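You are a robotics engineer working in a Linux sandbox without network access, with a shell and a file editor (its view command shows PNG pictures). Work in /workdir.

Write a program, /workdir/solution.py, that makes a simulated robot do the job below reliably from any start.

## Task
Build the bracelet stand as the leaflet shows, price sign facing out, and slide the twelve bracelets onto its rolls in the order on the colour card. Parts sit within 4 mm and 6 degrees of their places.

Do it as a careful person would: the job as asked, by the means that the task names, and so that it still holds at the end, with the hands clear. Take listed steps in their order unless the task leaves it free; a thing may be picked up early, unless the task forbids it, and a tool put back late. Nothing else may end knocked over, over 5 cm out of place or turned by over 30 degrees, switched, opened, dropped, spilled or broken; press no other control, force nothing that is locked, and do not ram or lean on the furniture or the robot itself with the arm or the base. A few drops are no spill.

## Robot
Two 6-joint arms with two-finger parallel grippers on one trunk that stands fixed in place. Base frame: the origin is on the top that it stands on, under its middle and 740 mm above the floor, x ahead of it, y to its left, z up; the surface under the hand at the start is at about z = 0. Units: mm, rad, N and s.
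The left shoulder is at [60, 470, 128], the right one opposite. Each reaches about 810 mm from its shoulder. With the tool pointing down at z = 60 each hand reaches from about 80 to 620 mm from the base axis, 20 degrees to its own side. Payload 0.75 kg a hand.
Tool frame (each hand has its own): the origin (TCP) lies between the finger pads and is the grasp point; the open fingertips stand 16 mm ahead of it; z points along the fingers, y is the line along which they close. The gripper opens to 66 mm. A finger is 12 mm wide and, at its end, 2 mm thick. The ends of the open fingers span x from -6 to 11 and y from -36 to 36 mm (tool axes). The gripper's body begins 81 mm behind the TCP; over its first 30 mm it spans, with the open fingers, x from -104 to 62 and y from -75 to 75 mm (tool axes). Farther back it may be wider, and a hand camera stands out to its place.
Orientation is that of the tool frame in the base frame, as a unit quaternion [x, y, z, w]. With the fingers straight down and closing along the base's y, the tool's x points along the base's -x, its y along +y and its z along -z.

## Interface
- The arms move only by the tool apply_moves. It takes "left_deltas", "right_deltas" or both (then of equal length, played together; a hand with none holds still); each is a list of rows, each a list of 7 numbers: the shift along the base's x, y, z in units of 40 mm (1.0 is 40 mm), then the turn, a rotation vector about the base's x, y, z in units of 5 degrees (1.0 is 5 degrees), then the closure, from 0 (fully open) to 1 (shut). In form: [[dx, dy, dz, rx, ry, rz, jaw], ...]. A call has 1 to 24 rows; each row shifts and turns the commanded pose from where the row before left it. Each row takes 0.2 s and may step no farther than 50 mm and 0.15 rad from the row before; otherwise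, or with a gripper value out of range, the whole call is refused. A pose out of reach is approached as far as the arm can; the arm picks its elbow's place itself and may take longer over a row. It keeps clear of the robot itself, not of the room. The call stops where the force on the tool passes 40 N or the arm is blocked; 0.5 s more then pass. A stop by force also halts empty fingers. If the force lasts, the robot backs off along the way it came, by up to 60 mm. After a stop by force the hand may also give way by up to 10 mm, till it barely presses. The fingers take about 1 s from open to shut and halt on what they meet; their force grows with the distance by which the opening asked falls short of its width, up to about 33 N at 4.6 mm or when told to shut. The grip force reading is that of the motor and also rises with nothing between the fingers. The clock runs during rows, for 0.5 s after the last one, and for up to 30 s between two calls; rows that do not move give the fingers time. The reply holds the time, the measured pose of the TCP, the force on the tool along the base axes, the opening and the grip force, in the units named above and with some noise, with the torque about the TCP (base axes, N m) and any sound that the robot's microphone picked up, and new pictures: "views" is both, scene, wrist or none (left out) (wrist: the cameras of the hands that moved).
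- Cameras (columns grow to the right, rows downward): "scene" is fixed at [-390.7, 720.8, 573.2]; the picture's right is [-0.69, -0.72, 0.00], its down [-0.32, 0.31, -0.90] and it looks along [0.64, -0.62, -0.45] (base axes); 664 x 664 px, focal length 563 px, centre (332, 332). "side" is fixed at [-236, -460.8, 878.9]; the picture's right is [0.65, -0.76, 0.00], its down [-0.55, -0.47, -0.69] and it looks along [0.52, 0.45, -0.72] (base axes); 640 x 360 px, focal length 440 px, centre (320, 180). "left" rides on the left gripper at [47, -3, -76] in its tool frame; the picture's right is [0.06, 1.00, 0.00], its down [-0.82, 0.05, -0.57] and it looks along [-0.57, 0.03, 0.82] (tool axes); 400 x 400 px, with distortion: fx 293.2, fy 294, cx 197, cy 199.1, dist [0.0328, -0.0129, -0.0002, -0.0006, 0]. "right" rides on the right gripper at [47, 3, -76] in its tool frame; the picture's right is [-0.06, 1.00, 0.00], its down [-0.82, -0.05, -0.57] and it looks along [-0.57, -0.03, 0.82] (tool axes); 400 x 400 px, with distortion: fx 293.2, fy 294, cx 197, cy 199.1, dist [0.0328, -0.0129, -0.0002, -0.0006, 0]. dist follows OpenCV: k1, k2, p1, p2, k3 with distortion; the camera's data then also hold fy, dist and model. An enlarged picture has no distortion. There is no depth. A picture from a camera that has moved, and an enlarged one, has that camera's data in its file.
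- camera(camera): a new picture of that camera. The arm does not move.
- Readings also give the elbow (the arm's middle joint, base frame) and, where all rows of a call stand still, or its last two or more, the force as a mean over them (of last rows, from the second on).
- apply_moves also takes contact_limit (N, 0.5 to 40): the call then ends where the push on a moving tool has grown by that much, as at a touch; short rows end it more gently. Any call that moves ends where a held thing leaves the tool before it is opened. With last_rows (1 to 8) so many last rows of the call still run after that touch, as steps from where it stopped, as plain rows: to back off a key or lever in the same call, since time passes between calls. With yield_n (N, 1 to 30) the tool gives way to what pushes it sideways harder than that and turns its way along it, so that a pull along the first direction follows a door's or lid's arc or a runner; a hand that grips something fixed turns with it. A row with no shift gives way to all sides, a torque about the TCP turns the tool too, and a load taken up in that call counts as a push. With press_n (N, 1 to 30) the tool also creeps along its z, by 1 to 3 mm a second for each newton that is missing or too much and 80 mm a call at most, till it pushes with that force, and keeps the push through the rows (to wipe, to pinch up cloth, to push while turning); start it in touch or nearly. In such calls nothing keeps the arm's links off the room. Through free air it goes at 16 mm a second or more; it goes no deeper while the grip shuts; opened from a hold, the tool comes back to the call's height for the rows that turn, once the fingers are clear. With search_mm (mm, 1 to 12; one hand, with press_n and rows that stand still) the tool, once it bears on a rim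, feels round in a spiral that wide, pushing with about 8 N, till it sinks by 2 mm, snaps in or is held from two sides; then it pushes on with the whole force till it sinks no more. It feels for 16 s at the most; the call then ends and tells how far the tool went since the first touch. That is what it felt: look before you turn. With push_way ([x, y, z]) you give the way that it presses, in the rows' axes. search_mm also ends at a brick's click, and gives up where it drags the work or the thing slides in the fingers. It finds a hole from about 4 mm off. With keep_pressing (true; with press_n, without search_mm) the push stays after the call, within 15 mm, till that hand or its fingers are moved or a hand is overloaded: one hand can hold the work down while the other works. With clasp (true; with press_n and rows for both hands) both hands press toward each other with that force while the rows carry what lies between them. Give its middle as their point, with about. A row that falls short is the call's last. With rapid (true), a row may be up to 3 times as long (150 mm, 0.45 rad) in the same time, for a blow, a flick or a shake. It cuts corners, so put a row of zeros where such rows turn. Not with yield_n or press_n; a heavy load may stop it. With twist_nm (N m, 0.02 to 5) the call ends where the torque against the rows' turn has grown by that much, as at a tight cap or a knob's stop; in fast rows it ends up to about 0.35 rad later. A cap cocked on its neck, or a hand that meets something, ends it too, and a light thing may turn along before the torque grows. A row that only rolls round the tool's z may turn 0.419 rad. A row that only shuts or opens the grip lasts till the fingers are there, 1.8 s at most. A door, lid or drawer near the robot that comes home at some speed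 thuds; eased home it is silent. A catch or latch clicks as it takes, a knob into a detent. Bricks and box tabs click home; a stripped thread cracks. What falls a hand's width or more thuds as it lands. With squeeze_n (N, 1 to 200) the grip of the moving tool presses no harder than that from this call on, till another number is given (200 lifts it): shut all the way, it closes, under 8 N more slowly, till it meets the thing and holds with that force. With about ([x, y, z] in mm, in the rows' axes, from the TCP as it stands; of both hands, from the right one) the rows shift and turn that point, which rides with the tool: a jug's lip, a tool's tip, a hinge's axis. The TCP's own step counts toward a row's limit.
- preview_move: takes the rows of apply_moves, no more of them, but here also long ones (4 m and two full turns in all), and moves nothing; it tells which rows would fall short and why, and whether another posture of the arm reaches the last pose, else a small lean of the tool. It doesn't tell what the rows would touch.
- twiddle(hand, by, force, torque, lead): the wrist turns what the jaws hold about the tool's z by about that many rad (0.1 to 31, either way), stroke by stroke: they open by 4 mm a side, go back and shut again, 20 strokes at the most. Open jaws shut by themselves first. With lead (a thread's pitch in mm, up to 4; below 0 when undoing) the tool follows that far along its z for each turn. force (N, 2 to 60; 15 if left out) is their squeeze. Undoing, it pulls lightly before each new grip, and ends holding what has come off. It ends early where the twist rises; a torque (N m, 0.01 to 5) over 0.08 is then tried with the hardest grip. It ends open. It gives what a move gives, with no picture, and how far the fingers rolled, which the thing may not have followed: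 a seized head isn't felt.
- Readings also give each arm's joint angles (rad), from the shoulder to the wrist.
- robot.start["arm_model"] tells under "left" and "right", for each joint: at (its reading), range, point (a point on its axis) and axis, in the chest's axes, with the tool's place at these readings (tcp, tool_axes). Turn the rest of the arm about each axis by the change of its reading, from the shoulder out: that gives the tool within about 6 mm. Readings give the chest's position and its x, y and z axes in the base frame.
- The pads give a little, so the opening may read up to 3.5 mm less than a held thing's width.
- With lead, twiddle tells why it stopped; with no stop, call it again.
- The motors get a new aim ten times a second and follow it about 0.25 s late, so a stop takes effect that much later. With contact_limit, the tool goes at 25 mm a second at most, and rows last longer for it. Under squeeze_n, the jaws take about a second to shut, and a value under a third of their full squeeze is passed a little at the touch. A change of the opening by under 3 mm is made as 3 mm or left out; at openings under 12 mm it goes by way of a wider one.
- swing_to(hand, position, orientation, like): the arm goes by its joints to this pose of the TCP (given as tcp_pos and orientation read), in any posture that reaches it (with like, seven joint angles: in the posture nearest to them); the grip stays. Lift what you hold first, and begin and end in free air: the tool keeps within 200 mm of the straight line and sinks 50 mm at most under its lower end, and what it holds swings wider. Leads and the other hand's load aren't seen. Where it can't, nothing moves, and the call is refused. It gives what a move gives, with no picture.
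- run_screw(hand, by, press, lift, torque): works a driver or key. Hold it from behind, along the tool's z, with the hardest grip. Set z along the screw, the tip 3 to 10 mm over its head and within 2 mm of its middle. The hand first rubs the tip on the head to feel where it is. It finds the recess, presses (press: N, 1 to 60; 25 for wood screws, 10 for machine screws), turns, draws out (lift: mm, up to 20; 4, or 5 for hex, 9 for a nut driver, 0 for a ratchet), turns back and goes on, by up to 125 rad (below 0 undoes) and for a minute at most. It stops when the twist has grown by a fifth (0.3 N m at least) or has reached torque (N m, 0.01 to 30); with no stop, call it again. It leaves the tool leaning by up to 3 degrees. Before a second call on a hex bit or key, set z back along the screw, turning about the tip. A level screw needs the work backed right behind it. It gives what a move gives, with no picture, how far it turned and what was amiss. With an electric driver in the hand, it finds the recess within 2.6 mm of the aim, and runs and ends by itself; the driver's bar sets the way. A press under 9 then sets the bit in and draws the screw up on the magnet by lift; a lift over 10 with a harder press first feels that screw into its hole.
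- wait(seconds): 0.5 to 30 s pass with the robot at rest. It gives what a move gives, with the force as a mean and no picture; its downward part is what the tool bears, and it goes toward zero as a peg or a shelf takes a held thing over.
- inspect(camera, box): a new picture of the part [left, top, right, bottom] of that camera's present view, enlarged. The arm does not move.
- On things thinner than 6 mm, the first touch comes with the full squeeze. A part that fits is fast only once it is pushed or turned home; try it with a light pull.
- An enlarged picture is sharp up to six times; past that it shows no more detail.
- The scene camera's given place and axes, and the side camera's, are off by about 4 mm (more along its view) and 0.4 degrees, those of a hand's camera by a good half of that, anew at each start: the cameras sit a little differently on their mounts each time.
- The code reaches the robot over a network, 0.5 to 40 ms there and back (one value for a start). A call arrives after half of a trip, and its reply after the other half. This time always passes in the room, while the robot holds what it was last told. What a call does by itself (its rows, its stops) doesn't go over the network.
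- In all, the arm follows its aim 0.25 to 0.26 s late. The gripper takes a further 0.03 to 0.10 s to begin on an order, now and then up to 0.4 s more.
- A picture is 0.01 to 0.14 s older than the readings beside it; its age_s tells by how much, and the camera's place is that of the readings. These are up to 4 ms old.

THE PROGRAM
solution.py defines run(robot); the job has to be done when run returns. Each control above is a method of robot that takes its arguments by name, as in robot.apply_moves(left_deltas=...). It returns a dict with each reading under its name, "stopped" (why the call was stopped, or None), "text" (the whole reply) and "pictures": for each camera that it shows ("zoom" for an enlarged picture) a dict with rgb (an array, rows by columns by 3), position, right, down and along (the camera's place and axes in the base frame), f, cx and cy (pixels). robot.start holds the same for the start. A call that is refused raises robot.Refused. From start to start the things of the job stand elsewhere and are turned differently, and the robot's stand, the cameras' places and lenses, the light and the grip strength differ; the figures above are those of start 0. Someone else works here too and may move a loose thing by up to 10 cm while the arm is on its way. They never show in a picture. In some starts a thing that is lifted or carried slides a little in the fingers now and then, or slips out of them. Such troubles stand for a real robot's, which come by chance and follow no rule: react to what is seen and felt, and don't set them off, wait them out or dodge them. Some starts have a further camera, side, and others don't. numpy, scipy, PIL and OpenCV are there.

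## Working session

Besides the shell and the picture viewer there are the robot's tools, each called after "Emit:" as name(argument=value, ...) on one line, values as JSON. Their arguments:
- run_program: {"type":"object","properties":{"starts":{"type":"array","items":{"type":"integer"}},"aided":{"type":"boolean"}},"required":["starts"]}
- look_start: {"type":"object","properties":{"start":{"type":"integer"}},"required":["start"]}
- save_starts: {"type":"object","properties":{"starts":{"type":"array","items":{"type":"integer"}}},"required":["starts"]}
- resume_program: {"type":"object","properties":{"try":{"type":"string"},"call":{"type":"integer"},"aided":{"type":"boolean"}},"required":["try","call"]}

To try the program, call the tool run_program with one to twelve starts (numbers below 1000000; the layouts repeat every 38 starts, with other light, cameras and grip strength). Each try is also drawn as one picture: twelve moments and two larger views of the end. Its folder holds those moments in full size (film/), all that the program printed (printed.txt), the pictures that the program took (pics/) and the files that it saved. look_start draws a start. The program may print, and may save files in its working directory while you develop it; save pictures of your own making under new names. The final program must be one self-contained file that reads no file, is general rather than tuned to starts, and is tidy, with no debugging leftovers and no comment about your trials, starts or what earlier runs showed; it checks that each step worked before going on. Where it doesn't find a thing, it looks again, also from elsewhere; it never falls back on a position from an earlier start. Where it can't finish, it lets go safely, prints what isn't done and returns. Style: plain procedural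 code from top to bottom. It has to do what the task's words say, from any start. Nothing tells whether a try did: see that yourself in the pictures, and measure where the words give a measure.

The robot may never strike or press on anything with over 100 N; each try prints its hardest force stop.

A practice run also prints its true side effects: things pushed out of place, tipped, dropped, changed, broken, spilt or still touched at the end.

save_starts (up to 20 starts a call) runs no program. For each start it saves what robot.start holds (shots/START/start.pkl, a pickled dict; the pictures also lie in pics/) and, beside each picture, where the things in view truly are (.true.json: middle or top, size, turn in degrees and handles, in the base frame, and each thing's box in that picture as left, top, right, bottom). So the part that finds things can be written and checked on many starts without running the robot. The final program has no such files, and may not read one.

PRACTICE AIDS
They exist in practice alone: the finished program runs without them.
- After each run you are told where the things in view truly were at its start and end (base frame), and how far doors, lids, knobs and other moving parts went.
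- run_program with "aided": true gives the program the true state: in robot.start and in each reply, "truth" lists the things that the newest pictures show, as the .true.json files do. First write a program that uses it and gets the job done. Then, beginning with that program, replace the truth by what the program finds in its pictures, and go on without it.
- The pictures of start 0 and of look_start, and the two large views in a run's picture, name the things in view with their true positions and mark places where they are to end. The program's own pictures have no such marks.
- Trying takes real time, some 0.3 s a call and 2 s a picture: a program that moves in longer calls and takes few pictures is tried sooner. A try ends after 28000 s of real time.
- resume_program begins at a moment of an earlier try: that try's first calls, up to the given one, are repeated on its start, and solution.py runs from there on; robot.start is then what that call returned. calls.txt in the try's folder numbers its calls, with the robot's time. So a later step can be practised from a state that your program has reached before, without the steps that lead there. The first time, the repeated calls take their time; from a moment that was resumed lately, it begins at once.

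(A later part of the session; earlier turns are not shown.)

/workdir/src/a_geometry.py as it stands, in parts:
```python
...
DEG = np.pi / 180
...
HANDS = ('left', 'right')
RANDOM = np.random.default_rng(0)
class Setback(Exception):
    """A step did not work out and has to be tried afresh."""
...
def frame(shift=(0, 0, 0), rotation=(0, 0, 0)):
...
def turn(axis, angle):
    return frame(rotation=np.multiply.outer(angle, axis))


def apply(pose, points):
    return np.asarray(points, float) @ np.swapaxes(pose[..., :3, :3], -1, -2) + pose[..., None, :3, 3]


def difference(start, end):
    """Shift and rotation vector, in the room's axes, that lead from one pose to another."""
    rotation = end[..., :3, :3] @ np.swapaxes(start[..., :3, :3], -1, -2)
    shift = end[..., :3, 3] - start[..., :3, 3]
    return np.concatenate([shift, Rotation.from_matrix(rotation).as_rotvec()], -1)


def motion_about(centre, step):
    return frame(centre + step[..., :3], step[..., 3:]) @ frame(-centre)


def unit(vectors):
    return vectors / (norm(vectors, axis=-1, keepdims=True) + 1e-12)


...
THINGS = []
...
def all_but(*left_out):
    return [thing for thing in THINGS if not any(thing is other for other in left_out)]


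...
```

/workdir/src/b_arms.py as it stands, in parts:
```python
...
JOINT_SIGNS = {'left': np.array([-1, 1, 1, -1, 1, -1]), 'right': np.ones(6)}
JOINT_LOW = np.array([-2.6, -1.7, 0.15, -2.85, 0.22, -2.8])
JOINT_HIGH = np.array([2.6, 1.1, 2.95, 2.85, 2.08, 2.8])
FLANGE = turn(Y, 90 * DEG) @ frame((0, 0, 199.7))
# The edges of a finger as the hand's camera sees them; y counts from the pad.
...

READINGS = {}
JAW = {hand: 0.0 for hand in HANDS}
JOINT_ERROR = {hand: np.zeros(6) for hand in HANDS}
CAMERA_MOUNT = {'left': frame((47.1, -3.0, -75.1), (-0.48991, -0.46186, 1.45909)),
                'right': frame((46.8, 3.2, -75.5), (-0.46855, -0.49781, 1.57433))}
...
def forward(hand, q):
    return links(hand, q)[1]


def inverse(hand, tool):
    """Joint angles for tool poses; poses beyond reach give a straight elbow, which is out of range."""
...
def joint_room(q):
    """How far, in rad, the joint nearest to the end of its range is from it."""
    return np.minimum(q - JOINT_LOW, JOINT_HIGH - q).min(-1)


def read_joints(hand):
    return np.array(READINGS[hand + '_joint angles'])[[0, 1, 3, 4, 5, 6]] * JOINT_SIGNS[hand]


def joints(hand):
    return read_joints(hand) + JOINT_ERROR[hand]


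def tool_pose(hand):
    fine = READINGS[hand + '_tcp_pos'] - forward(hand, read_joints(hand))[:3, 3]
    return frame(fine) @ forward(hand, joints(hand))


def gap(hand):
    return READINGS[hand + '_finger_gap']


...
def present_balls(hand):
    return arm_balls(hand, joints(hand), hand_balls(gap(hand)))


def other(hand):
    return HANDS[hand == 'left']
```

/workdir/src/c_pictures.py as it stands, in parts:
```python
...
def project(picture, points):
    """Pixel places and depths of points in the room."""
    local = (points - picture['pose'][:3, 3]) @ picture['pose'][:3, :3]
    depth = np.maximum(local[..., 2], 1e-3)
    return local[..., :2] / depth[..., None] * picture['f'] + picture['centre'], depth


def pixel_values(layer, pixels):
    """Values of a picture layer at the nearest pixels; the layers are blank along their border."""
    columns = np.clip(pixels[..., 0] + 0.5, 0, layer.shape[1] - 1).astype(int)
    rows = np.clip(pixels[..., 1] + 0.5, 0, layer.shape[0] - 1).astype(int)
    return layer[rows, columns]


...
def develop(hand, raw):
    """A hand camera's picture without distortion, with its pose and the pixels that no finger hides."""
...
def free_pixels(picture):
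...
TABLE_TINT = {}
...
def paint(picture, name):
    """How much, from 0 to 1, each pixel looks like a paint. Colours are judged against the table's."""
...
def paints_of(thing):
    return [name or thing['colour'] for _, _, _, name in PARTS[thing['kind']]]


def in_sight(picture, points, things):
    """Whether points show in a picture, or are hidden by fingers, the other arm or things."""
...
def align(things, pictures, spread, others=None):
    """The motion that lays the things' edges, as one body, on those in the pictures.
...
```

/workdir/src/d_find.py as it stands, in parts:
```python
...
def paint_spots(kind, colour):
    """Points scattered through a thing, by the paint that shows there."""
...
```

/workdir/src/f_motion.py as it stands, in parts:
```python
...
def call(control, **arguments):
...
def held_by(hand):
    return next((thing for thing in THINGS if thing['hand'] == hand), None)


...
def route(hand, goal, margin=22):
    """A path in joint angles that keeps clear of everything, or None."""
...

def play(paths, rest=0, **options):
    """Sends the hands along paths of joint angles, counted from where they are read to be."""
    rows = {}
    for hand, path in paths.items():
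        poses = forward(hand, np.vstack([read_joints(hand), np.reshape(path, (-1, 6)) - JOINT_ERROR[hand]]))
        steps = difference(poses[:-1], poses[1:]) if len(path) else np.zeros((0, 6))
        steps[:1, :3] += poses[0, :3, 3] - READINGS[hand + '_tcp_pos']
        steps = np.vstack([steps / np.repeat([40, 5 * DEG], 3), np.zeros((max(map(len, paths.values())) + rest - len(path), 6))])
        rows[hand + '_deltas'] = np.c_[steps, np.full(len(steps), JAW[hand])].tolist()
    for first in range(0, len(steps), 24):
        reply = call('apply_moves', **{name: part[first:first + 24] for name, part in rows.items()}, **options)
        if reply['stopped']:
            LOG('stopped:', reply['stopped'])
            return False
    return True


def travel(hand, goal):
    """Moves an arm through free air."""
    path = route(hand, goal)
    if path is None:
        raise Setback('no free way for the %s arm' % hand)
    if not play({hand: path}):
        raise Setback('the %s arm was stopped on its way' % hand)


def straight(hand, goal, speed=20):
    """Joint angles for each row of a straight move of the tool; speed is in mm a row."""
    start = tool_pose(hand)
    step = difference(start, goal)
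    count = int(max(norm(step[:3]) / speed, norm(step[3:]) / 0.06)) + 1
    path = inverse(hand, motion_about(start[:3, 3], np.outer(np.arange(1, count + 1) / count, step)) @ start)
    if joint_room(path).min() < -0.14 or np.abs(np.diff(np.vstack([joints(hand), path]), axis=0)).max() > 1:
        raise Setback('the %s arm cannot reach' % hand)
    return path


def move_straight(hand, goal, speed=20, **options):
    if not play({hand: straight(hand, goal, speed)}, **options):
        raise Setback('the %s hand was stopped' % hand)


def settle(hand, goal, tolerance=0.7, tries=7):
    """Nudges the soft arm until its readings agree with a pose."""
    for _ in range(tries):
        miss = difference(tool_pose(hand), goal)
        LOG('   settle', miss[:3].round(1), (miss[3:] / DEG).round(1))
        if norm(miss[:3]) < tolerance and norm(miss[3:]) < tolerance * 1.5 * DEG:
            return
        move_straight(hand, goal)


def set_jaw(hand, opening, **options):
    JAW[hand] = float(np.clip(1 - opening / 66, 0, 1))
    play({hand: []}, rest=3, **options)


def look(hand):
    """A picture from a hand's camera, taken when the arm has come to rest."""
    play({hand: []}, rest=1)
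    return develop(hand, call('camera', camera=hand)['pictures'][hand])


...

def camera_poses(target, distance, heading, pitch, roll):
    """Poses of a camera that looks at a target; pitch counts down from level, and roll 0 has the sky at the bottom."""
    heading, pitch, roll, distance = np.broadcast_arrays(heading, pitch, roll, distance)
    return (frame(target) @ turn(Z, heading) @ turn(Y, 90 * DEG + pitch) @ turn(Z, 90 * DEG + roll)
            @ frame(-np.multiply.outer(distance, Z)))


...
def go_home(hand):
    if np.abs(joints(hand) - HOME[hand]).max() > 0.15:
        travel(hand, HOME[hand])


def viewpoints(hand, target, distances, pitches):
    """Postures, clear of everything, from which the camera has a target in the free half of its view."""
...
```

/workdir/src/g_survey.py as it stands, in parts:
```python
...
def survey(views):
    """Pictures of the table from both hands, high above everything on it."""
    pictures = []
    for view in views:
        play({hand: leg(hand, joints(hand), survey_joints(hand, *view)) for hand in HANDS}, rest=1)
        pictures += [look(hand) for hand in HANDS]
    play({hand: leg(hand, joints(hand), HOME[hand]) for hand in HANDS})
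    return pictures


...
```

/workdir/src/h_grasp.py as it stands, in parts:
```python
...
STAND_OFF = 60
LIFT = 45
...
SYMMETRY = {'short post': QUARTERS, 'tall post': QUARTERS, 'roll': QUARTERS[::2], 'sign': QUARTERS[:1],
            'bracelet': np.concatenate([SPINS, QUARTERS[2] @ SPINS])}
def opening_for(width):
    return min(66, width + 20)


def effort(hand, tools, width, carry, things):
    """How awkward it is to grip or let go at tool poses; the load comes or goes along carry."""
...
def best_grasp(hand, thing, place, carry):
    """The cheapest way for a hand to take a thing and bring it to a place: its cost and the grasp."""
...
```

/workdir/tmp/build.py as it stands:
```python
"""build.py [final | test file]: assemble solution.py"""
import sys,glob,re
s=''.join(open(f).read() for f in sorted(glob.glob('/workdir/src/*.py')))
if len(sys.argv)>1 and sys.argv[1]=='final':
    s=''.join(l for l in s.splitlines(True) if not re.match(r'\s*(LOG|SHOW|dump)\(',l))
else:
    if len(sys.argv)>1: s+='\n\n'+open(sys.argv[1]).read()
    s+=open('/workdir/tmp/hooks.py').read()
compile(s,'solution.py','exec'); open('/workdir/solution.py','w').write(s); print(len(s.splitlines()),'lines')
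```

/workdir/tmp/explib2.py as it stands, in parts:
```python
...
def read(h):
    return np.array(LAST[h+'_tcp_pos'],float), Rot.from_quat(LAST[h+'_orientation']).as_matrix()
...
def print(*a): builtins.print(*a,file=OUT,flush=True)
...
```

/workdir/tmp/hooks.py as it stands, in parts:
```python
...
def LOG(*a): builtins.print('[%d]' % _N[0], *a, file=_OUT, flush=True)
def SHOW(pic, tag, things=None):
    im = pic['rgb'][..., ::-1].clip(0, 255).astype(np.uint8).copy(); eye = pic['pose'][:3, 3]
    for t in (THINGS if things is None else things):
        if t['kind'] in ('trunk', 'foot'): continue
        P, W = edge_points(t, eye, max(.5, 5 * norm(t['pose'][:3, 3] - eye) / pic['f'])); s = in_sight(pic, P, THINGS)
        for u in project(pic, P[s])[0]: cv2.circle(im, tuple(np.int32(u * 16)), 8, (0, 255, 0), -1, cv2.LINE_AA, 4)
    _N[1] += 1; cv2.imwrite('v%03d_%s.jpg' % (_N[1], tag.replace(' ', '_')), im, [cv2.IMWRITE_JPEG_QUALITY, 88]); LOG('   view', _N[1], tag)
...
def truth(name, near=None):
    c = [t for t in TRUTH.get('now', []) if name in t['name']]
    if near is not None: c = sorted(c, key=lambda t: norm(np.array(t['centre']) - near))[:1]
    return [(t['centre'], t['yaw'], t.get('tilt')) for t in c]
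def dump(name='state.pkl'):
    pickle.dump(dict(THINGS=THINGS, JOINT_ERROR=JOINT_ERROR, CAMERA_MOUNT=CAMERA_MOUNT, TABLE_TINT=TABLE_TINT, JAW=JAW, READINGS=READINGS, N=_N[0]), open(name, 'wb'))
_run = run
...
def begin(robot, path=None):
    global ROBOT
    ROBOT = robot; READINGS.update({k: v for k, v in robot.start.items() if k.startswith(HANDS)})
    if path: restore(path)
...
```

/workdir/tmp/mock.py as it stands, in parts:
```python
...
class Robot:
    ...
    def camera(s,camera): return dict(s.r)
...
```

```bash
cd /workdir; head -30 runs/010_start13/out.txt
```

```text
[83] arrive [-1.9  1.1  1.2] [  1.  -9.  12. -15.  -5.  11.] [1.3, -0.2, 3.0]
[83] [-0.69  0.11  1.93 -0.86  0.65  1.29]
[84] wait [-2.1  1.3  0.3] [  1.  -7.  14. -15.  -7.  11.] [-0.2, -0.1, 2.6]
[85] wait [-2.2  1.3 -0.5] [  1.  -7.  14. -17.  -7.  11.] [0.4, -0.4, 2.5]
[86] wait [-2.4  1.4 -1. ] [  1.  -7.  16. -17.  -7.  11.] [0.3, 0.3, 2.5]
[87] wait [-2.4  1.5 -1.3] [  1.  -7.  16. -17.  -9.  11.] [0.3, -0.2, 1.2]
[88] from [-1  1  1  1 -1 -1] [ -4.9   2.5 -15.8] [ -1.  19.  23. -15.  -5.  15.] [0.1, 0.5, -3.2]
[89]   1s [ -4.6   2.1 -14.6] [ -1.  18.  23. -15.  -5.  15.] [0.6, -0.6, -2.9]
[90]   4s [ -4.4   1.7 -13.1] [ -1.  16.  21. -15.  -5.  15.] [0.9, -0.8, -2.3]
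[91] from [ 1  1 -1 -1  1 -1] [-0.8 -0.1 -9.3] [  3.  19.   9. -29.  -3.  20.] [6.0, -4.2, -1.3]
[92]   1s [-1.   0.1 -9.4] [  3.  18.  10. -28.  -3.  20.] [5.5, -3.1, -0.3]
[93]   4s [-1.3  0.4 -9.4] [  3.  18.  12. -28.  -3.  20.] [4.9, -3.4, -1.6]
[94]   dither [-3.2  1.4 -8.5] [ -1.  11.  14. -14.  -2.  10.] [-0.4, 0.6, -3.0]
[95] from [-1  1 -1 -1  1  1] [-3.4 -2.4 -8.9] [ -4.  19.   7. -26.  -2.  20.] [6.2, -5.2, -1.5]
[96]   1s [-3.8 -2.  -9.3] [ -4.  18.   9. -26.  -2.  20.] [4.9, -3.0, -1.6]
[97]   4s [-3.8 -1.4 -9.3] [ -4.  16.  10. -24.  -3.  20.] [5.1, -2.7, -2.1]
[98]   dither [-3.7  0.5 -8.9] [ -1.  12.  14. -17.  -2.  13.] [1.5, -2.1, -1.1]
[99] from [-1 -1  1  1  1  1] [-5.3  2.4 -4.6] [  1.  -3.  21. -21.   2.  27.] [-4.2, 3.5, 0.1]
[100]   1s [-5.   1.9 -4.3] [  1.  -2.  19. -21.   2.  23.] [-2.9, 3.1, -0.2]
[101]   4s [-4.1  1.8 -3.7] [  1.  -2.  17. -21.  -0.  23.] [-1.5, 3.0, -0.4]
[101] Traceback (most recent call last):
  File "solution.py", line 1059, in run
    try: _run(robot)
         ~~~~^^^^^^^
  File "solution.py", line 1025, in run
    send(np.array([q0 + amp * (-1) ** (k // (1 + trial % 2)) * (1 - k / 20) for k in range(21)])); rep('  dither')
    ~~~~^^^^^^^^^^^^^^^^^^^^^^^^^^^^^^^^^^^^^^^^^^^^^^^^^^^^^^^^^^^^^^^^^^^^^^^^^^^^^^^^^^^^^^^^^
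  File "solution.py", line 1013, in send
    return call('apply_moves', left_deltas=np.c_[st, np.zeros(len(st))].tolist())
  File "solution.py", line 1046, in call
```

```bash
cd /workdir; python3 - <<'E'
import re
s=open('src/b_arms.py').read()
a=s.index('def read_joints'); b=s.index('def gap(')
s=s[:a]+'''def read_joints(hand):
    """The joint readings, refined by the finer reading of the tool's place."""
    tool = forward(hand, np.array(READINGS[hand + '_joint angles'])[[0, 1, 3, 4, 5, 6]] * JOINT_SIGNS[hand])
    tool[:3, 3] = READINGS[hand + '_tcp_pos']
    return inverse(hand, tool)


def joints(hand):
    return read_joints(hand) + JOINT_ERROR[hand]


def tool_pose(hand):
    return forward(hand, joints(hand))


'''+s[b:]
s=s.replace("JOINT_LOW = np.array([-2.6, -1.7, 0.15,","JOINT_LOW = np.array([-2.6, -1.7, 0.2,")
s=s.replace("FLANGE = ","# By how much friction makes each joint trail its aim.\nTRAIL = np.array([3, 10, 7, 6, 4, 5]) / 1000\nFLANGE = ")
open('src/b_arms.py','w').write(s)
s=open('src/f_motion.py').read()
a=s.index('def play('); b=s.index('def travel(')
s=s[:a]+'''def play(paths, rest=0, **options):
    """Sends the hands along paths of joint angles, counted from where they are read to be.

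    Each joint is aimed ahead by its trail while it moves, and is relieved of that at the end.
    """
    rows, count = {}, max(len(path) + 2 * bool(len(path)) for path in paths.values()) + rest
    for hand, path in paths.items():
        stops = np.vstack([read_joints(hand), np.reshape(path, (-1, 6)) - JOINT_ERROR[hand]])
        aims = stops + TRAIL * np.clip(np.diff(stops, axis=0, prepend=stops[:1]) / 0.0007, -1, 1)
        poses = forward(hand, np.vstack([aims, aims[-1], [stops[-1]] * count])[:count + 1])
        steps = difference(poses[:-1], poses[1:]) / np.repeat([40, 5 * DEG], 3)
        rows[hand + '_deltas'] = np.c_[steps.round(6), np.full(count, JAW[hand])].tolist()
    for first in range(0, count, 24):
        reply = call('apply_moves', **{name: part[first:first + 24] for name, part in rows.items()}, **options)
        if reply['stopped']:
            LOG('stopped:', reply['stopped'])
            return False
    return True


'''+s[b:]
a=s.index('def settle('); b=s.index('def set_jaw(')
s=s[:a]+'''def settle(hand, goal, way, tolerance=0.5):
    """Brings the tool to a pose with every joint arriving as it will go on when the tool moves along way."""
    q = inverse(hand, goal)
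    run_up = 0.006 * np.sign(inverse(hand, frame(10 * way) @ goal) - q)
    for _ in range(5):
        play({hand: [q - run_up, q - run_up, q - run_up / 2, q]})
        miss = difference(tool_pose(hand), goal)
        LOG('   settle', miss[:3].round(1), (miss[3:] / DEG).round(1))
        if norm(miss[:3]) + 40 * norm(miss[3:]) < tolerance:
            return


'''+s[b:]
open('src/f_motion.py','w').write(s)
E
cat > tmp/e2.py <<'E'
def run(robot):
    begin(robot, '/workdir/runs/009_start13/s1.pkl')
    rng = np.random.default_rng(1); data = []
    for hand in HANDS:
        sg = 1 if hand == 'left' else -1
        for c, tilt in (((360, 100 * sg, 230), 135), ((250, 300 * sg, 250), 170), ((420, -30 * sg, 200), 120)):
            goal = frame(c) @ turn(Z, -sg * 60 * DEG) @ turn(Y, tilt * DEG)
            q0 = inverse(hand, goal); travel(hand, q0)
            LOG(hand, q0, 'arrive', difference(goal, tool_pose(hand))[:3].round(1))
            prev = None
            for k in range(7):
                s = rng.choice([-1, 1], 6); q = joints(hand) + s * 0.02
                play({hand: np.linspace(joints(hand), q, 4)[1:]}); data.append((hand, c, s, joints(hand) - q))
            S = np.array([d[2] for d in data[-7:]]); E = np.array([d[3] for d in data[-7:]]) * 1000
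            # error_k = -delta * (s_k - s_{k-1})
            dS = np.diff(S, axis=0); LOG('  under-compensation', (-(dS * E[1:]).sum(0) / ((dS ** 2).sum(0) + 1e-9)).round(1), 'rms', E[1:].std(0).round(1))
            move_straight(hand, goal); settle(hand, goal, -Z, 0.3)
            call('wait', seconds=3); LOG('  wait', difference(goal, tool_pose(hand))[:3].round(1))
            g2 = frame(-6 * Z) @ goal; move_straight(hand, g2, 3); LOG('  down6', difference(g2, tool_pose(hand))[:3].round(1))
            g2 = frame(-26 * Z) @ goal; move_straight(hand, g2, 5); LOG('  down20', difference(g2, tool_pose(hand))[:3].round(1))
        go_home(hand)
E
python3 tmp/build.py tmp/e2.py
```

```text
1071 lines
```

Emit:
resume_program(try="009_start13", call=81, aided=true)

```text
start 13: the program ran to its end; ended at 312 s after 106 calls; force stops 0; side effects: none; picture: runs/011_start13/film.png
truly, at the start (base frame, mm): weighted stand base middle [395.0, 100.0, 15.0], turned -90.0 degrees; short oak post middle [490.0, 318.0, 57.0], turned -90.0 degrees; velvet roll middle [395.0, -150.0, 21.0], turned -90.0 degrees; studded bracelet middle [305.0, 530.0, 10.0], turned -124.0 degrees; studded bracelet middle [531.0, 469.0, 10.0], turned 72.0 degrees; studded bracelet middle [398.0, 253.0, 10.0], turned 109.0 degrees; studded bracelet middle [470.0, -13.0, 10.0], turned 94.0 degrees; studded bracelet middle [366.0, -321.0, 10.0], turned 137.0 degrees; studded bracelet middle [326.0, -25.0, 10.0], turned -150.0 degrees; tall oak post middle [490.0, 382.0, 95.0], turned -90.0 degrees; velvet roll middle [469.0, -202.0, 21.0], turned -80.0 degrees; studded bracelet middle [574.0, 276.0, 10.0], turned 102.0 degrees; studded bracelet middle [395.0, 344.0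, 10.0], turned 59.0 degrees; studded bracelet middle [163.0, 216.0, 10.0], turned -73.0 degrees; studded bracelet middle [190.0, -288.0, 10.0], turned 56.0 degrees; studded bracelet middle [182.0, -88.0, 10.0], turned 179.0 degrees
truly, at the end (base frame, mm): weighted stand base middle [395.0, 100.0, 15.0], turned -90.0 degrees; short oak post middle [490.0, 318.0, 57.0], turned -90.0 degrees; velvet roll middle [395.0, -150.0, 21.0], turned -90.0 degrees; studded bracelet middle [305.0, 530.0, 10.0], turned -124.0 degrees; studded bracelet middle [531.0, 469.0, 10.0], turned 72.0 degrees; studded bracelet middle [398.0, 253.0, 10.0], turned 109.0 degrees; studded bracelet middle [470.0, -13.0, 10.0], turned 94.0 degrees; studded bracelet middle [366.0, -321.0, 10.0], turned 137.0 degrees; studded bracelet middle [326.0, -25.0, 10.0], turned -150.0 degrees; tall oak post middle [490.0, 382.0, 95.0], turned -90.0 degrees; velvet roll middle [469.0, -202.0, 21.0], turned -80.0 degrees; studded bracelet middle [574.0, 276.0, 10.0], turned 102.0 degrees; studded bracelet middle [395.0, 344.0, 10.0], turned 59.0 degrees; studded bracelet middle [163.0, 216.0, 10.0], turned -73.0 degrees; studded bracelet middle [190.0, -288.0, 10.0], turned 56.0 degrees; studded bracelet middle [182.0, -88.0, 10.0], turned 179.0 degrees
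```

```bash
cd /workdir; cat $(ls -d runs/* | tail -1)/out.txt | cut -c1-150
```

```text
[82] left [-0.82 -0.05  1.83 -0.27  0.62  0.39] arrive [-2.6  0.9 -6.3]
[89]   under-compensation [-0.1  2.9  0.6 -2.7 -2.8 -2.6] rms [2.  3.7 6.2 6.4 3.8 8. ]
[91]    settle [0.5 0.  0.4] [ 0.1 -0.1  0.2]
[92]    settle [-0.9 -0.3 -1.4] [-0.1  0.  -0.3]
[93]    settle [ 0.  -0.2  0.7] [ 0.   0.2 -0. ]
[94]    settle [ 1.  -0.1  0.3] [-0.1 -0.1  0.4]
[95]    settle [-1.   0.  -1.3] [ 0.3 -0.  -0.5]
[96]   wait [ 1.1 -0.1  1.5]
[97]   down6 [ 0.4 -0.8 -0.2]
[98]   down20 [-0.6  0.1 -0.3]
[99] left [-0.68 -0.45  1.95 -0.06  1.48  0.37] arrive [0.  1.4 7.5]
[106]   under-compensation [-0.3 -2.4  1.4 -3.7  0.1 -2. ] rms [4.  5.  4.2 5.8 3.9 6.3]
[108]    settle [-0.8 -0.5 -1.1] [0.2 0.4 0.2]
[109]    settle [1.9 0.3 0.6] [-0.1 -0.4  0.3]
[110]    settle [-1.1 -0.  -0.7] [ 0.   0.3 -0. ]
[111]    settle [-0.6  0.8  0.1] [ 0.1 -0.  -0.3]
[112]    settle [ 0.7 -0.2 -0.5] [0.2 0.1 0. ]
[113]   wait [-0.8  0.3  0.2]
[114]   down6 [ 0.3  0.3 -2.2]
[115]   down20 [-1.5 -0.4  2.1]
[116] left [-0.91  0.35  1.53 -0.5   0.25  0.56] arrive [  0.9   1.5 -11. ]
[123]   under-compensation [ -0.6   4.9  -0.6   3.1  -1.1 -17.7] rms [ 2.2  8.9  3.4 33.4  3.7 38.5]
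[125]    settle [ 0.2  1.2 -1.3] [-0.1 -0.2  0.1]
[126]    settle [-0.2 -0.8  1. ] [-0.   0.   0.1]
[127]    settle [ 0.1 -0.3 -0.6] [-0.   0.2 -0. ]
[128]    settle [-0.6 -0.1 -2.5] [ 0.2  0.2 -0.4]
[129]    settle [ 0.1  0.1 -2.9] [ 0.  -0.2  0.1]
[130]   wait [ 0.3 -0.6  4.1]
[131]   down6 [0.9 0.6 0.6]
[132]   down20 [-0.1  0.8 -0.8]
[135] right [ 0.82 -0.05  1.83  0.27  0.62 -0.39] arrive [-1.4  1.  -6.5]
[142]   under-compensation [-0.8  0.4 -1.3  0.2 -1.3 -3.7] rms [2.2 4.5 4.  4.7 3.3 8. ]
[144]    settle [ 0.7 -0.2  0.7] [ 0.2 -0.1 -0.4]
[145]    settle [-0.6  1.  -0.9] [-0.1 -0.2  0.3]
[146]    settle [-1.7  1.3 -0.2] [0.  0.3 0.3]
[147]    settle [-0.3 -0.2 -1.1] [-0.2  0.  -0.1]
[148]    settle [1.5 0.1 1.8] [ 0.4 -0.1  0.2]
[149]   wait [-1.  -0.1 -0.8]
[150]   down6 [-0.8  2.3  1.2]
[151]   down20 [-0.  -2.3 -0.2]
[152] right [ 0.68 -0.45  1.95  0.06  1.48 -0.37] arrive [ 0.7 -0.4  7.2]
[159]   under-compensation [-1.7 -1.3 -0.2 -0.5  0.5 -4.6] rms [5.3 3.5 2.  1.8 3.1 6.9]
[161]    settle [ 0.8  0.2 -0.7] [-0.1 -0.   0.2]
[162]    settle [ 0.4 -0.3 -0.1] [ 0.2 -0.2  0. ]
[163]    settle [-0.8 -0.3  0.3] [ 0.2 -0.  -0.1]
[164]    settle [-0.3 -0.2 -1. ] [-0.3  0.3  0. ]
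[165]    settle [ 0.7  0.6 -0.5] [ 0.1  0.  -0.2]
[166]   wait [-0.7 -0.6  0.3]
[167]   down6 [ 0.4  0.1 -1.1]
[168]   down20 [-0.6 -0.2  0.5]
[169] right [ 0.91  0.35  1.53  0.5   0.25 -0.56] arrive [  0.7   1.2 -10.3]
[176]   under-compensation [-1.   5.2  0.3  3.9  1.  -3.2] rms [ 1.9 10.5  4.1 11.3  4.9 13.9]
[178]    settle [ 1.1  0.7 -0.3] [ 0.4  0.1 -0.1]
[179]    settle [-0.4  0.5 -2.4] [-0.4 -0.1  0.4]
[180]    settle [-0.2 -0.5 -3.3] [ 0.   0.4 -0.5]
[181]    settle [-1.1  0.2 -0.3] [-0.3 -0.1  0.3]
[182]    settle [-1.4  1.4  1.6] [ 0.3 -0.3  0.5]
[183]   wait [ 1.2 -1.3 -1.4]
[184]   down6 [-0.4  0.3  2. ]
[185]   down20 [-1.6  0.4 -1.6]
[187] real time 43 cpu 1
```

```bash
cd /workdir; python3 - <<'E'
import cv2,json
print(cv2.imread('runs/005_start0/pics/029_zoom.png').shape, open('runs/005_start0/pics/029_zoom.json').read()[:400])
s=open('src/b_arms.py').read()
s=s.replace("TRAIL = np.array([3, 10, 7, 6, 4, 5])","TRAIL = np.array([2.3, 9.5, 6.5, 4.5, 3.3, 2.5])")
s=s.replace("READINGS = {}\n","READINGS = {}\nAIM = {}\n")
open('src/b_arms.py','w').write(s)
s=open('src/f_motion.py').read()
s=s.replace('''def play(paths, rest=0, **options):
    """Sends the hands along paths of joint angles, counted from where they are read to be.

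    Each joint is aimed ahead by its trail while it moves, and is relieved of that at the end.
    """''','''def play(paths, rest=0, in_touch=False, **options):
    """Sends the hands along paths of joint angles; tells whether they got to the end.

    In free air the rows count from where a hand is read to be, in touch from where it was last aimed.
    Each joint is aimed ahead by its trail while it moves, and is relieved of that at the end.
    """''')
s=s.replace('''        stops = np.vstack([read_joints(hand), np.reshape(path, (-1, 6)) - JOINT_ERROR[hand]])
''','''        stops = np.vstack([AIM[hand] if in_touch else joints(hand), np.reshape(path, (-1, 6))])
        AIM[hand] = stops[-1] if len(path) else AIM.get(hand)
''')
s=s.replace("poses = forward(hand, np.vstack([aims, aims[-1], [stops[-1]] * count])[:count + 1])","poses = forward(hand, np.vstack([aims, aims[-1], [stops[-1]] * count])[:count + 1] - JOINT_ERROR[hand])")
a=s.index('def straight('); b=s.index('def settle(')
s=s[:a]+'''def straight(hand, start, goals, speed):
    """Joint angles for each row of a move of the tool along straight lines; speed is in mm a row."""
    poses = [forward(hand, start)]
    for goal in goals:
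        step = difference(poses[-1], goal)
        count = int(max(norm(step[:3]) / speed, norm(step[3:]) / min(0.06, speed / 150))) + 1
        poses += list(motion_about(poses[-1][:3, 3], np.outer(np.arange(1, count + 1) / count, step)) @ poses[-1])
    path = inverse(hand, np.array(poses))
    if joint_room(path[1:]).min() < -0.14 or np.abs(np.diff(path, axis=0)).max() > 1:
        raise Setback('the %s arm cannot reach' % hand)
    return path[1:]


def move(hand, *goals, speed=20, in_touch=False, **options):
    path = straight(hand, AIM[hand] if in_touch else joints(hand), goals, speed)
    if not play({hand: path}, in_touch=in_touch, **options):
        raise Setback('the %s hand was stopped' % hand)


def ease(hand):
    """Takes the push off a hand that was aimed beyond what it touches."""
    move(hand, tool_pose(hand), speed=8, in_touch=True)


'''+s[b:]
a=s.index('def look(hand)'); b=s.index('def camera_poses(')
s=s[:a]+'''def view_from(hand, camera):
    """What is needed to tell which points a hand's camera would show from a pose."""
    view = {'pose': camera, 'f': 293, 'centre': np.array([198, 199]), 'hand': hand, 'gap': gap(hand),
            'rgb': np.empty((400, 400, 0)), 'balls': present_balls(other(hand))}
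    return dict(view, free=free_pixels(view))


def look(hand, points=None):
    """A picture from a hand's camera; with points, an enlarged one of the part that holds them."""
    if points is None:
        return develop(hand, call('camera', camera=hand)['pictures'][hand])
    pixels = project(view_from(hand, tool_pose(hand) @ CAMERA_MOUNT[hand]), points)[0].clip(0, 399)
    half = int(np.clip(np.ptp(pixels, axis=0).max() / 2 + 15, 50, 199))
    left, top = (np.clip((pixels.min(0) + pixels.max(0)) / 2, half, 399 - half) - half).astype(int).tolist()
    return develop(hand, call('inspect', camera=hand, box=[left, top, left + 2 * half, top + 2 * half])['pictures']['zoom'])


'''+s[b:]
open('src/f_motion.py','w').write(s)
s=open('src/g_survey.py').read()
s=s.replace("for hand in HANDS}, rest=1)\n        pictures +=","for hand in HANDS})\n        pictures +=")
open('src/g_survey.py','w').write(s)
E
cat > src/i_watch.py <<'E'


# ---------------------------------------------------------------- keeping track of things

def the(kind):
    return next(thing for thing in THINGS if thing['kind'] == kind)


def stand():
    return [the('base')] + [thing for thing in THINGS if thing['fitted']]


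def points_in(thing):
    spots = paint_spots(thing['kind'], thing['colour'])
    return apply(thing['pose'], np.vstack([cloud for name, cloud in spots.items() if name != 'bare']))


def refit(thing, pictures, spread, least=0.6):
    """Corrects a thing's pose if the pictures show its edges and its paint near where it was thought to be."""
    motion, share, doubt = align([thing], pictures, spread)
    points, values = apply(motion, points_in(thing)), []
    for picture in pictures:
        own = np.max([paint(picture, name) for name in paints_of(thing)], 0)
        values += list(pixel_values(own, project(picture, points)[0])[in_sight(picture, points, all_but(thing))])
    LOG('   refit', thing['kind'], thing['colour'], difference(thing['pose'], motion @ thing['pose']) / np.repeat([1, DEG], 3), 'share %.2f paint %.2f doubt %.2f' % (share, np.mean(values or [0]), doubt))
    if share < least or np.mean(values or [0]) < 0.45:
        return False
    thing['pose'] = motion @ thing['pose']
    if thing['hand']:
        thing['grip'] = inv(tool_pose(thing['hand'])) @ thing['pose']
    return True


def view_things(hand, groups, distances, pitches, near=None, unlike=None):
    """Takes a hand's camera to where it sees most of each group of points; a group comes with the thing it lies in."""
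    target = np.mean([points.mean(0) for points, _ in groups], 0)
    q, cameras = viewpoints(hand, target, distances, pitches)
    cost = 0.06 * norm((q - (joints(hand) if near is None else near)) * (2, 2, 2, 1, 1, 0.7), axis=1)
    cost += norm(cameras[:, :3, 3] - target, axis=1) / 1500
    if unlike is not None:
        cost += 1.5 * (unit(cameras[:, :3, 3] - target) @ unit(unlike['pose'][:3, 3] - target) - 0.3).clip(0)
    view, ranked = view_from(hand, np.eye(4)), []
    for k in np.argsort(cost)[:150]:
        if len(ranked) < 4 or cost[k] < sorted(ranked)[3][0]:
            seen = [in_sight(dict(view, pose=cameras[k]), points, all_but(thing)).mean() for points, thing in groups]
            ranked.append((cost[k] + 1.5 * (1 - min(seen)) + 0.5 * (1 - np.mean(seen)), k))
    for _, k in sorted(ranked)[:6]:
        path = route(hand, q[k])
        if path is not None:
            return follow(hand, path)
    raise Setback('the %s hand finds no place to look from' % hand)
E
cat > src/j_handle.py <<'E'


# ---------------------------------------------------------------- taking and letting go

SQUEEZE = {'bracelet': 12}


def take(hand, thing, option):
    """Looks at a thing from close by, grips it and lifts it."""
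    set_jaw(hand, opening_for(option['width']))
    travel(hand, inverse(hand, thing['pose'] @ option['pose'] @ frame(-STAND_OFF * Z)))
    picture = look(hand)
    if not refit(thing, [picture], (4, 4, 4, 1, 1, 3)):
        raise Setback('the %s is not where it was' % thing['kind'])
    SHOW(picture, 'take ' + thing['kind'])
    goal = thing['pose'] @ option['pose']
    move(hand, goal @ frame(-STAND_OFF / 2 * Z))
    move(hand, goal, speed=12)
    if norm(difference(tool_pose(hand), goal)[:3]) > 2:
        move(hand, goal)
    LOG('   at grasp', difference(tool_pose(hand), goal)[:3])
    set_jaw(hand, 0, squeeze_n=SQUEEZE.get(thing['kind'], 200))
    LOG('   gripped', gap(hand), READINGS[hand + '_gripper_force'])
    if not -5 < gap(hand) - option['width'] < 2.5:
        raise Setback('the fingers did not close on the %s as they should' % thing['kind'])
    thing.update(hand=hand, fitted=False, grip=inv(tool_pose(hand)) @ thing['pose'])
    move(hand, frame(LIFT * Z) @ tool_pose(hand), speed=12)


def let_go(hand, width):
    held_by(hand)['hand'] = None
    set_jaw(hand, opening_for(width))
    move(hand, tool_pose(hand) @ frame(-STAND_OFF * Z), speed=15)


def tool_for(thing, pose):
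    """The pose of the tool at which the thing that it holds has a given pose."""
    return pose @ inv(thing['grip'])


def gauge(thing, seat, joint):
    """Measures a held thing and its seat from two sides with the other hand's camera."""
    hand, pictures = other(thing['hand']), []
    around = joint + RANDOM.uniform(-1, 1, (400, 3)) * (16, 16, 0) + 2 * Z
    held = points_in(thing)
    groups = [(around[:40], seat), (held, thing), (apply(the('base')['pose'], RANDOM.uniform(-1, 1, (20, 3)) * (70, 105, 0) + 16 * Z), None)]
    for _ in range(2):
        view_things(hand, groups, (220, 280, 360), (20, 32, 45, 58), unlike=pictures[0] if pictures else None)
        picture = look(hand, np.vstack([points for points, _ in groups]))
        motion, share, doubt = align([the('base')], [picture], (6, 6, 6, 1.5, 1.5, 1.5))
        LOG('   camera', difference(the('base')['pose'], motion @ the('base')['pose']) / np.repeat([1, DEG], 3), 'share %.2f doubt %.2f' % (share, doubt))
        pictures.append(dict(picture, pose=inv(motion) @ picture['pose']))
    if seat is not the('base'):
        refit(seat, pictures, (1.5, 1.5, 1.5, 1, 1, 3))
    good = refit(thing, pictures, (6, 6, 6, 4, 4, 4))
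    SHOW(pictures[0], 'gauge'); SHOW(pictures[1], 'gauge')
    return good
E
python3 - <<'E'
s=open('/workdir/src/f_motion.py').read()
s=s.replace('''        raise Setback('no free way for the %s arm' % hand)
    if not play''','''        raise Setback('no free way for the %s arm' % hand)
    follow(hand, path)


def follow(hand, path):
    if not play''')
s=s.replace("    play({hand: []}, rest=3, **options)","    if opening == 0 or abs(gap(hand) - opening) > 2:\n        play({hand: []}, rest=4, **options)")
open('/workdir/src/f_motion.py','w').write(s)
s=open('/workdir/tmp/hooks.py').read()
s=s.replace("JAW=JAW,","JAW=JAW, AIM=AIM,")
open('/workdir/tmp/hooks.py','w').write(s)
E
cat > tmp/e3.py <<'E'
def run(robot):
    begin(robot, '/workdir/runs/009_start13/s1.pkl')
    base, post = the('base'), the('short post')
    place = base['pose'] @ frame((0, -35, 42))
    t = time.time(); cost, option = best_grasp('left', post, place, 45 * Z); LOG(cost, option, time.time() - t)
    hand = 'left'
    view_things(hand, [(points_in(post), post)], (230, 290), (50, 65, 80))
    picture = look(hand)
    for t in (post, the('holder'), the('tall post')): refit(t, [picture], (10, 10, 5, 1, 1, 4))
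    SHOW(picture, 'over')
    cost, option = best_grasp('left', post, place, 45 * Z); LOG(cost, option)
    take(hand, post, option)
    ways = place @ SYMMETRY['short post']
    place = ways[effort(hand, tool_for(post, ways), 22, 45 * Z, all_but(post)).argmin()]
    travel(hand, inverse(hand, tool_for(post, frame(42 * Z) @ place)))
    gauge(post, base, apply(base['pose'], [(0, -35, 15)])[0])
    LOG('model', post['pose'][:3, 3] - base['pose'][:3, 3], truth('short'), truth('base'))
    move(hand, tool_for(post, frame(30 * Z) @ place))
    gauge(post, base, apply(base['pose'], [(0, -35, 15)])[0])
    LOG('model', post['pose'][:3, 3] - base['pose'][:3, 3], truth('short'), truth('base'))
    LOG(place); dump('s2.pkl')
E
python3 tmp/build.py tmp/e3.py
```

```text
(400, 400, 3) {"position": [226.6, 406.2, 178.9], "right": [0.2877, 0.9578, 0.0016], "down": [0.9002, -0.271, 0.3408], "along": [0.3268, -0.0965, -0.9402], "f": 524.0, "cx": 200.7, "cy": 292.4, "age_s": 0.025}
1197 lines
```

Emit:
resume_program(try="009_start13", call=81, aided=true)

```text
start 13: the program ran to its end; ended at 190 s after 28 calls; force stops 0; side effects: stand post short is still touched; picture: runs/012_start13/film.png
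truly, at the start (base frame, mm): weighted stand base middle [395.0, 100.0, 15.0], turned -90.0 degrees; short oak post middle [490.0, 318.0, 57.0], turned -90.0 degrees; velvet roll middle [395.0, -150.0, 21.0], turned -90.0 degrees; studded bracelet middle [305.0, 530.0, 10.0], turned -124.0 degrees; studded bracelet middle [531.0, 469.0, 10.0], turned 72.0 degrees; studded bracelet middle [398.0, 253.0, 10.0], turned 109.0 degrees; studded bracelet middle [470.0, -13.0, 10.0], turned 94.0 degrees; studded bracelet middle [366.0, -321.0, 10.0], turned 137.0 degrees; studded bracelet middle [326.0, -25.0, 10.0], turned -150.0 degrees; tall oak post middle [490.0, 382.0, 95.0], turned -90.0 degrees; velvet roll middle [469.0, -202.0, 21.0], turned -80.0 degrees; studded bracelet middle [574.0, 276.0, 10.0], turned 102.0 degrees; studded bracelet middle [395.0, 344.0, 10.0], turned 59.0 degrees; studded bracelet middle [163.0, 216.0, 10.0], turned -73.0 degrees; studded bracelet middle [190.0, -288.0, 10.0], turned 56.0 degrees; studded bracelet middle [182.0, -88.0, 10.0], turned 179.0 degrees
truly, at the end (base frame, mm): weighted stand base middle [395.0, 100.0, 15.0], turned -90.0 degrees; short oak post middle [360.0, 101.0, 85.0], turned -180.0 degrees; velvet roll middle [395.0, -150.0, 21.0], turned -90.0 degrees; studded bracelet middle [305.0, 530.0, 10.0], turned -124.0 degrees; studded bracelet middle [531.0, 469.0, 10.0], turned 72.0 degrees; studded bracelet middle [398.0, 253.0, 10.0], turned 109.0 degrees; studded bracelet middle [470.0, -13.0, 10.0], turned 94.0 degrees; studded bracelet middle [366.0, -321.0, 10.0], turned 137.0 degrees; studded bracelet middle [326.0, -25.0, 10.0], turned -150.0 degrees; tall oak post middle [490.0, 382.0, 95.0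], turned -90.0 degrees; velvet roll middle [469.0, -202.0, 21.0], turned -80.0 degrees; studded bracelet middle [574.0, 276.0, 10.0], turned 102.0 degrees; studded bracelet middle [395.0, 344.0, 10.0], turned 59.0 degrees; studded bracelet middle [163.0, 216.0, 10.0], turned -73.0 degrees; studded bracelet middle [190.0, -288.0, 10.0], turned 56.0 degrees; studded bracelet middle [182.0, -88.0, 10.0], turned 179.0 degrees
```

```bash
cd /workdir; cat > tmp/last.sh <<'E'
#!/bin/bash
d=$(ls -d /workdir/runs/* | tail -1); echo $d; cut -c1-${1:-170} $d/out.txt
E
chmod +x tmp/last.sh; tmp/last.sh; cat tmp/sheet.py
```

```text
/workdir/runs/012_start13
[81] 1.0573962683936833 {'pose': array([[-0.94,  0.  , -0.34,  3.72],
       [ 0.  ,  1.  ,  0.  ,  0.  ],
       [ 0.34,  0.  , -0.94, 20.9 ],
       [ 0.  ,  0.  ,  0.  ,  1.  ]]), 'width': 22, 'dislike': 0.375} 0.07074999809265137
[83]    refit short post None [ 1.64 -1.6   2.07 -0.59  0.15 -0.5 ] share 0.96 paint 0.94 doubt 1.64
[83]    refit holder None [ 1.26 -1.48  1.2  -0.42  0.21 -0.2 ] share 1.00 paint 0.39 doubt 0.81
[83]    refit tall post None [ 2.21 -0.95  2.24 -0.45 -0.12 -0.42] share 0.94 paint 0.96 doubt 0.69
[83]    view 1 over
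[83] 1.058264682919267 {'pose': array([[-0.94,  0.  , -0.34,  3.72],
       [ 0.  ,  1.  ,  0.  ,  0.  ],
       [ 0.34,  0.  , -0.94, 20.9 ],
       [ 0.  ,  0.  ,  0.  ,  1.  ]]), 'width': 22, 'dislike': 0.375}
[87]    refit short post None [-1.2   0.35 -7.24 -0.89 -0.33  0.64] share 0.75 paint 0.92 doubt 1.21
[87]    view 2 take short post
[90]    at grasp [ 0.93 -1.93 -0.79]
[91]    gripped 21.0 24.3
[96]    camera [-2.52  0.87  0.67  0.    0.14  0.2 ] share 0.96 doubt 0.24
[101]    camera [ 1.41 -0.36  1.67  0.14 -0.07 -0.31] share 0.94 doubt 0.34
[101]    refit short post None [ 1.67 -1.51  6.96 -0.35 -1.26 -0.52] share 0.98 paint 0.97 doubt 0.14
[101]    view 3 gauge
[101]    view 4 gauge
[101] model [-33.2    1.19  96.34] [([362.0, 102.0, 110.0], 180.0, 1)] [([395.0, 100.0, 15.0], -90.0, 0)]
[106]    camera [-8.63  8.22 -2.1   1.4  -0.24 -0.23] share 0.84 doubt 0.63
[109]    camera [ 1.74  1.98 -0.03  0.68 -0.41  0.04] share 0.87 doubt 0.34
[109]    refit short post None [ 2.26  2.04 -0.9  -1.01  1.17 -0.12] share 0.79 paint 0.89 doubt 0.23
[109]    view 5 gauge
[109]    view 6 gauge
[109] model [-33.02   2.5   70.32] [([360.0, 101.0, 85.0], -180.0, 0)] [([395.0, 100.0, 15.0], -90.0, 0)]
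[109] [[ -1.     0.     0.   362.37]
 [ -0.    -1.     0.   101.39]
 [  0.     0.     1.    57.  ]
 [  0.     0.     0.     1.  ]]
[109] real time 28 cpu 5
import sys, cv2, numpy as np
def sheet(files, out, cols, size=None, labels=None):
    ims=[cv2.imread(f) if isinstance(f,str) else f for f in files]
    if size: ims=[cv2.resize(i,(size,int(i.shape[0]*size/i.shape[1])),interpolation=cv2.INTER_AREA) for i in ims]
    h=max(i.shape[0] for i in ims); w=max(i.shape[1] for i in ims)
    rows=(len(ims)+cols-1)//cols
    S=np.zeros((rows*h,cols*w,3),np.uint8)
    for k,i in enumerate(ims):
        r,c=divmod(k,cols); S[r*h:r*h+i.shape[0],c*w:c*w+i.shape[1]]=i
        lab = labels[k] if labels else (files[k].split('/')[-1][:-4] if isinstance(files[k],str) else str(k))
        cv2.putText(S,str(lab),(c*w+4,r*h+14),0,0.45,(0,255,255),1)
    cv2.imwrite(out,S)
if __name__=='__main__':
    sheet(sys.argv[4:], sys.argv[1], int(sys.argv[2]), int(sys.argv[3]) or None)
```

```bash
cd /workdir; python3 tmp/sheet.py tmp/a.png 3 0 runs/012_start13/v*.jpg
```

```text
(no output)
```

View /workdir/tmp/a.png

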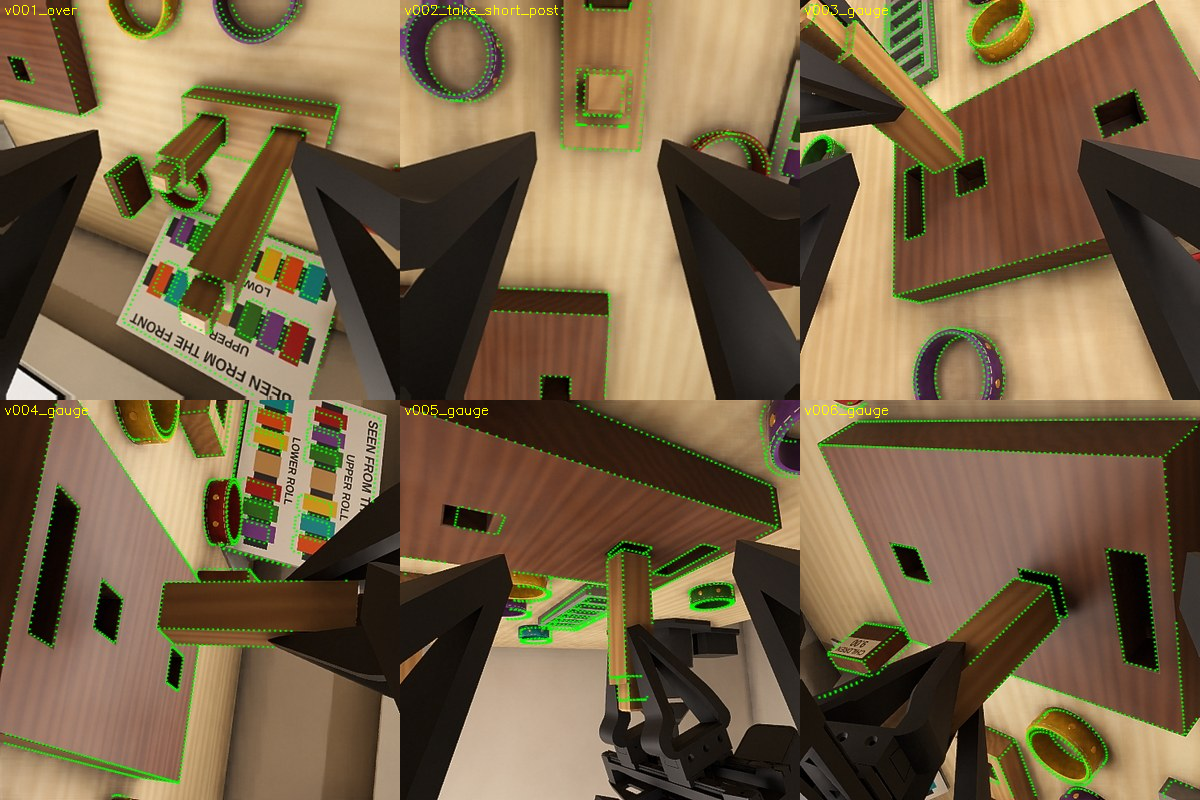

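```bash
cd /workdir; df -h . | tail -1; cat >> tmp/hooks.py <<'E'
_align = align; _REC = []; _PIC = {}
def align(things, pictures, spread, others=None):
    res = _align(things, pictures, spread, others)
    if others is None:
        for p in pictures:
            if id(p['rgb']) not in _PIC: _PIC[id(p['rgb'])] = p['rgb'], p['rgb'].clip(0, 255).round().astype(np.uint8)
        _REC.append(dict(N=_N[0], things=[dict(t) for t in things], others=[dict(t) for t in all_but(*things)], spread=spread, res=res, tint=dict(TABLE_TINT),
                         pictures=[dict(p, rgb=_PIC[id(p['rgb'])][1], paints={}) for p in pictures]))
    return res
_run2 = run
def run(robot):
    _run2(robot); pickle.dump(_REC, open('aligns.pkl', 'wb'))
E
cat > tmp/e4.py <<'E'
def run(robot):
    begin(robot, '/workdir/runs/012_start13/s2.pkl')
    base, post, hand = the('base'), the('short post'), 'left'
    assert gauge(post, base, apply(base['pose'], [(0, -35, 15)])[0])
    place = base['pose'] @ frame((0, -35, 42)) @ turn(Z, -90 * DEG)
    def rel(): return difference(place, post['pose']) / np.repeat([1, DEG], 3)
    def tr():
        call('camera', camera='right'); return truth('short'), truth('base')
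    LOG(rel(), tr())
    for mode, off in (('plain', (0, 0)), ('plain', (1.5, 0)), ('plain', (0, 1.5)), ('plain', (-2.5, 0)), ('search', (2, 2)), ('search', (-3, 1))):
        aim = frame((*off, 0)) @ place
        move(hand, tool_for(post, frame(28 * Z) @ aim), speed=8)
        settle(hand, tool_for(post, frame(26.5 * Z) @ aim), -Z, 0.8)
        LOG(mode, off, 'start', rel())
        if mode == 'plain':
            move(hand, tool_for(post, frame(14 * Z) @ aim), speed=3, in_touch=True); LOG('  ->', rel(), READINGS['left_ft_force'])
            move(hand, tool_for(post, frame(-6 * Z) @ aim), speed=4, in_touch=True); LOG('  ->', rel(), READINGS['left_ft_force'], tr())
            ease(hand); LOG('  eased', rel(), READINGS['left_ft_force'])
        else:
            move(hand, tool_for(post, frame(22 * Z) @ aim), speed=3, in_touch=True); LOG('  ->', rel(), READINGS['left_ft_force'])
            r = call('apply_moves', left_deltas=[[0, 0, 0, 0, 0, 0, 1]] * 3, press_n=8, search_mm=5, push_way=[0, 0, -1])
            LOG('  search', rel(), r['clock'], r['stopped'], [l for l in r['text'].split('\n') if not l.startswith(('left_', 'right_', 'chest', 'clock', 'truth'))], READINGS['left_ft_force'], tr())
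        move(hand, frame((30 - rel()[2]) * Z) @ tool_pose(hand), speed=6); LOG('  up', rel())
E
python3 tmp/build.py tmp/e4.py
```

```text
/dev/vda        252G  2.0G   80G   3% /
1211 lines
```

Emit:
resume_program(try="012_start13", call=109, aided=true)

```text
start 13: the program ran to its end; ended at 324 s after 66 calls; force stops 0; side effects: stand post short is still touched; picture: runs/013_start13/film.png
truly, at the start (base frame, mm): weighted stand base middle [395.0, 100.0, 15.0], turned -90.0 degrees; short oak post middle [490.0, 318.0, 57.0], turned -90.0 degrees; velvet roll middle [395.0, -150.0, 21.0], turned -90.0 degrees; studded bracelet middle [305.0, 530.0, 10.0], turned -124.0 degrees; studded bracelet middle [531.0, 469.0, 10.0], turned 72.0 degrees; studded bracelet middle [398.0, 253.0, 10.0], turned 109.0 degrees; studded bracelet middle [470.0, -13.0, 10.0], turned 94.0 degrees; studded bracelet middle [366.0, -321.0, 10.0], turned 137.0 degrees; studded bracelet middle [326.0, -25.0, 10.0], turned -150.0 degrees; tall oak post middle [490.0, 382.0, 95.0], turned -90.0 degrees; velvet roll middle [469.0, -202.0, 21.0], turned -80.0 degrees; studded bracelet middle [574.0, 276.0, 10.0], turned 102.0 degrees; studded bracelet middle [395.0, 344.0, 10.0], turned 59.0 degrees; studded bracelet middle [163.0, 216.0, 10.0], turned -73.0 degrees; studded bracelet middle [190.0, -288.0, 10.0], turned 56.0 degrees; studded bracelet middle [182.0, -88.0, 10.0], turned 179.0 degrees
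truly, at the end (base frame, mm): weighted stand base middle [395.0, 100.0, 15.0], turned -90.0 degrees; short oak post middle [363.0, 108.0, 80.0], turned -66.0 degrees; velvet roll middle [395.0, -150.0, 21.0], turned -90.0 degrees; studded bracelet middle [305.0, 530.0, 10.0], turned -124.0 degrees; studded bracelet middle [531.0, 469.0, 10.0], turned 72.0 degrees; studded bracelet middle [398.0, 253.0, 10.0], turned 109.0 degrees; studded bracelet middle [470.0, -13.0, 10.0], turned 94.0 degrees; studded bracelet middle [366.0, -321.0, 10.0], turned 137.0 degrees; studded bracelet middle [326.0, -25.0, 10.0], turned -150.0 degrees; tall oak post middle [490.0, 382.0, 95.0], turned -90.0 degrees; velvet roll middle [469.0, -202.0, 21.0], turned -80.0 degrees; studded bracelet middle [574.0, 276.0, 10.0], turned 102.0 degrees; studded bracelet middle [395.0, 344.0, 10.0], turned 59.0 degrees; studded bracelet middle [163.0, 216.0, 10.0], turned -73.0 degrees; studded bracelet middle [190.0, -288.0, 10.0], turned 56.0 degrees; studded bracelet middle [182.0, -88.0, 10.0], turned 179.0 degrees
```

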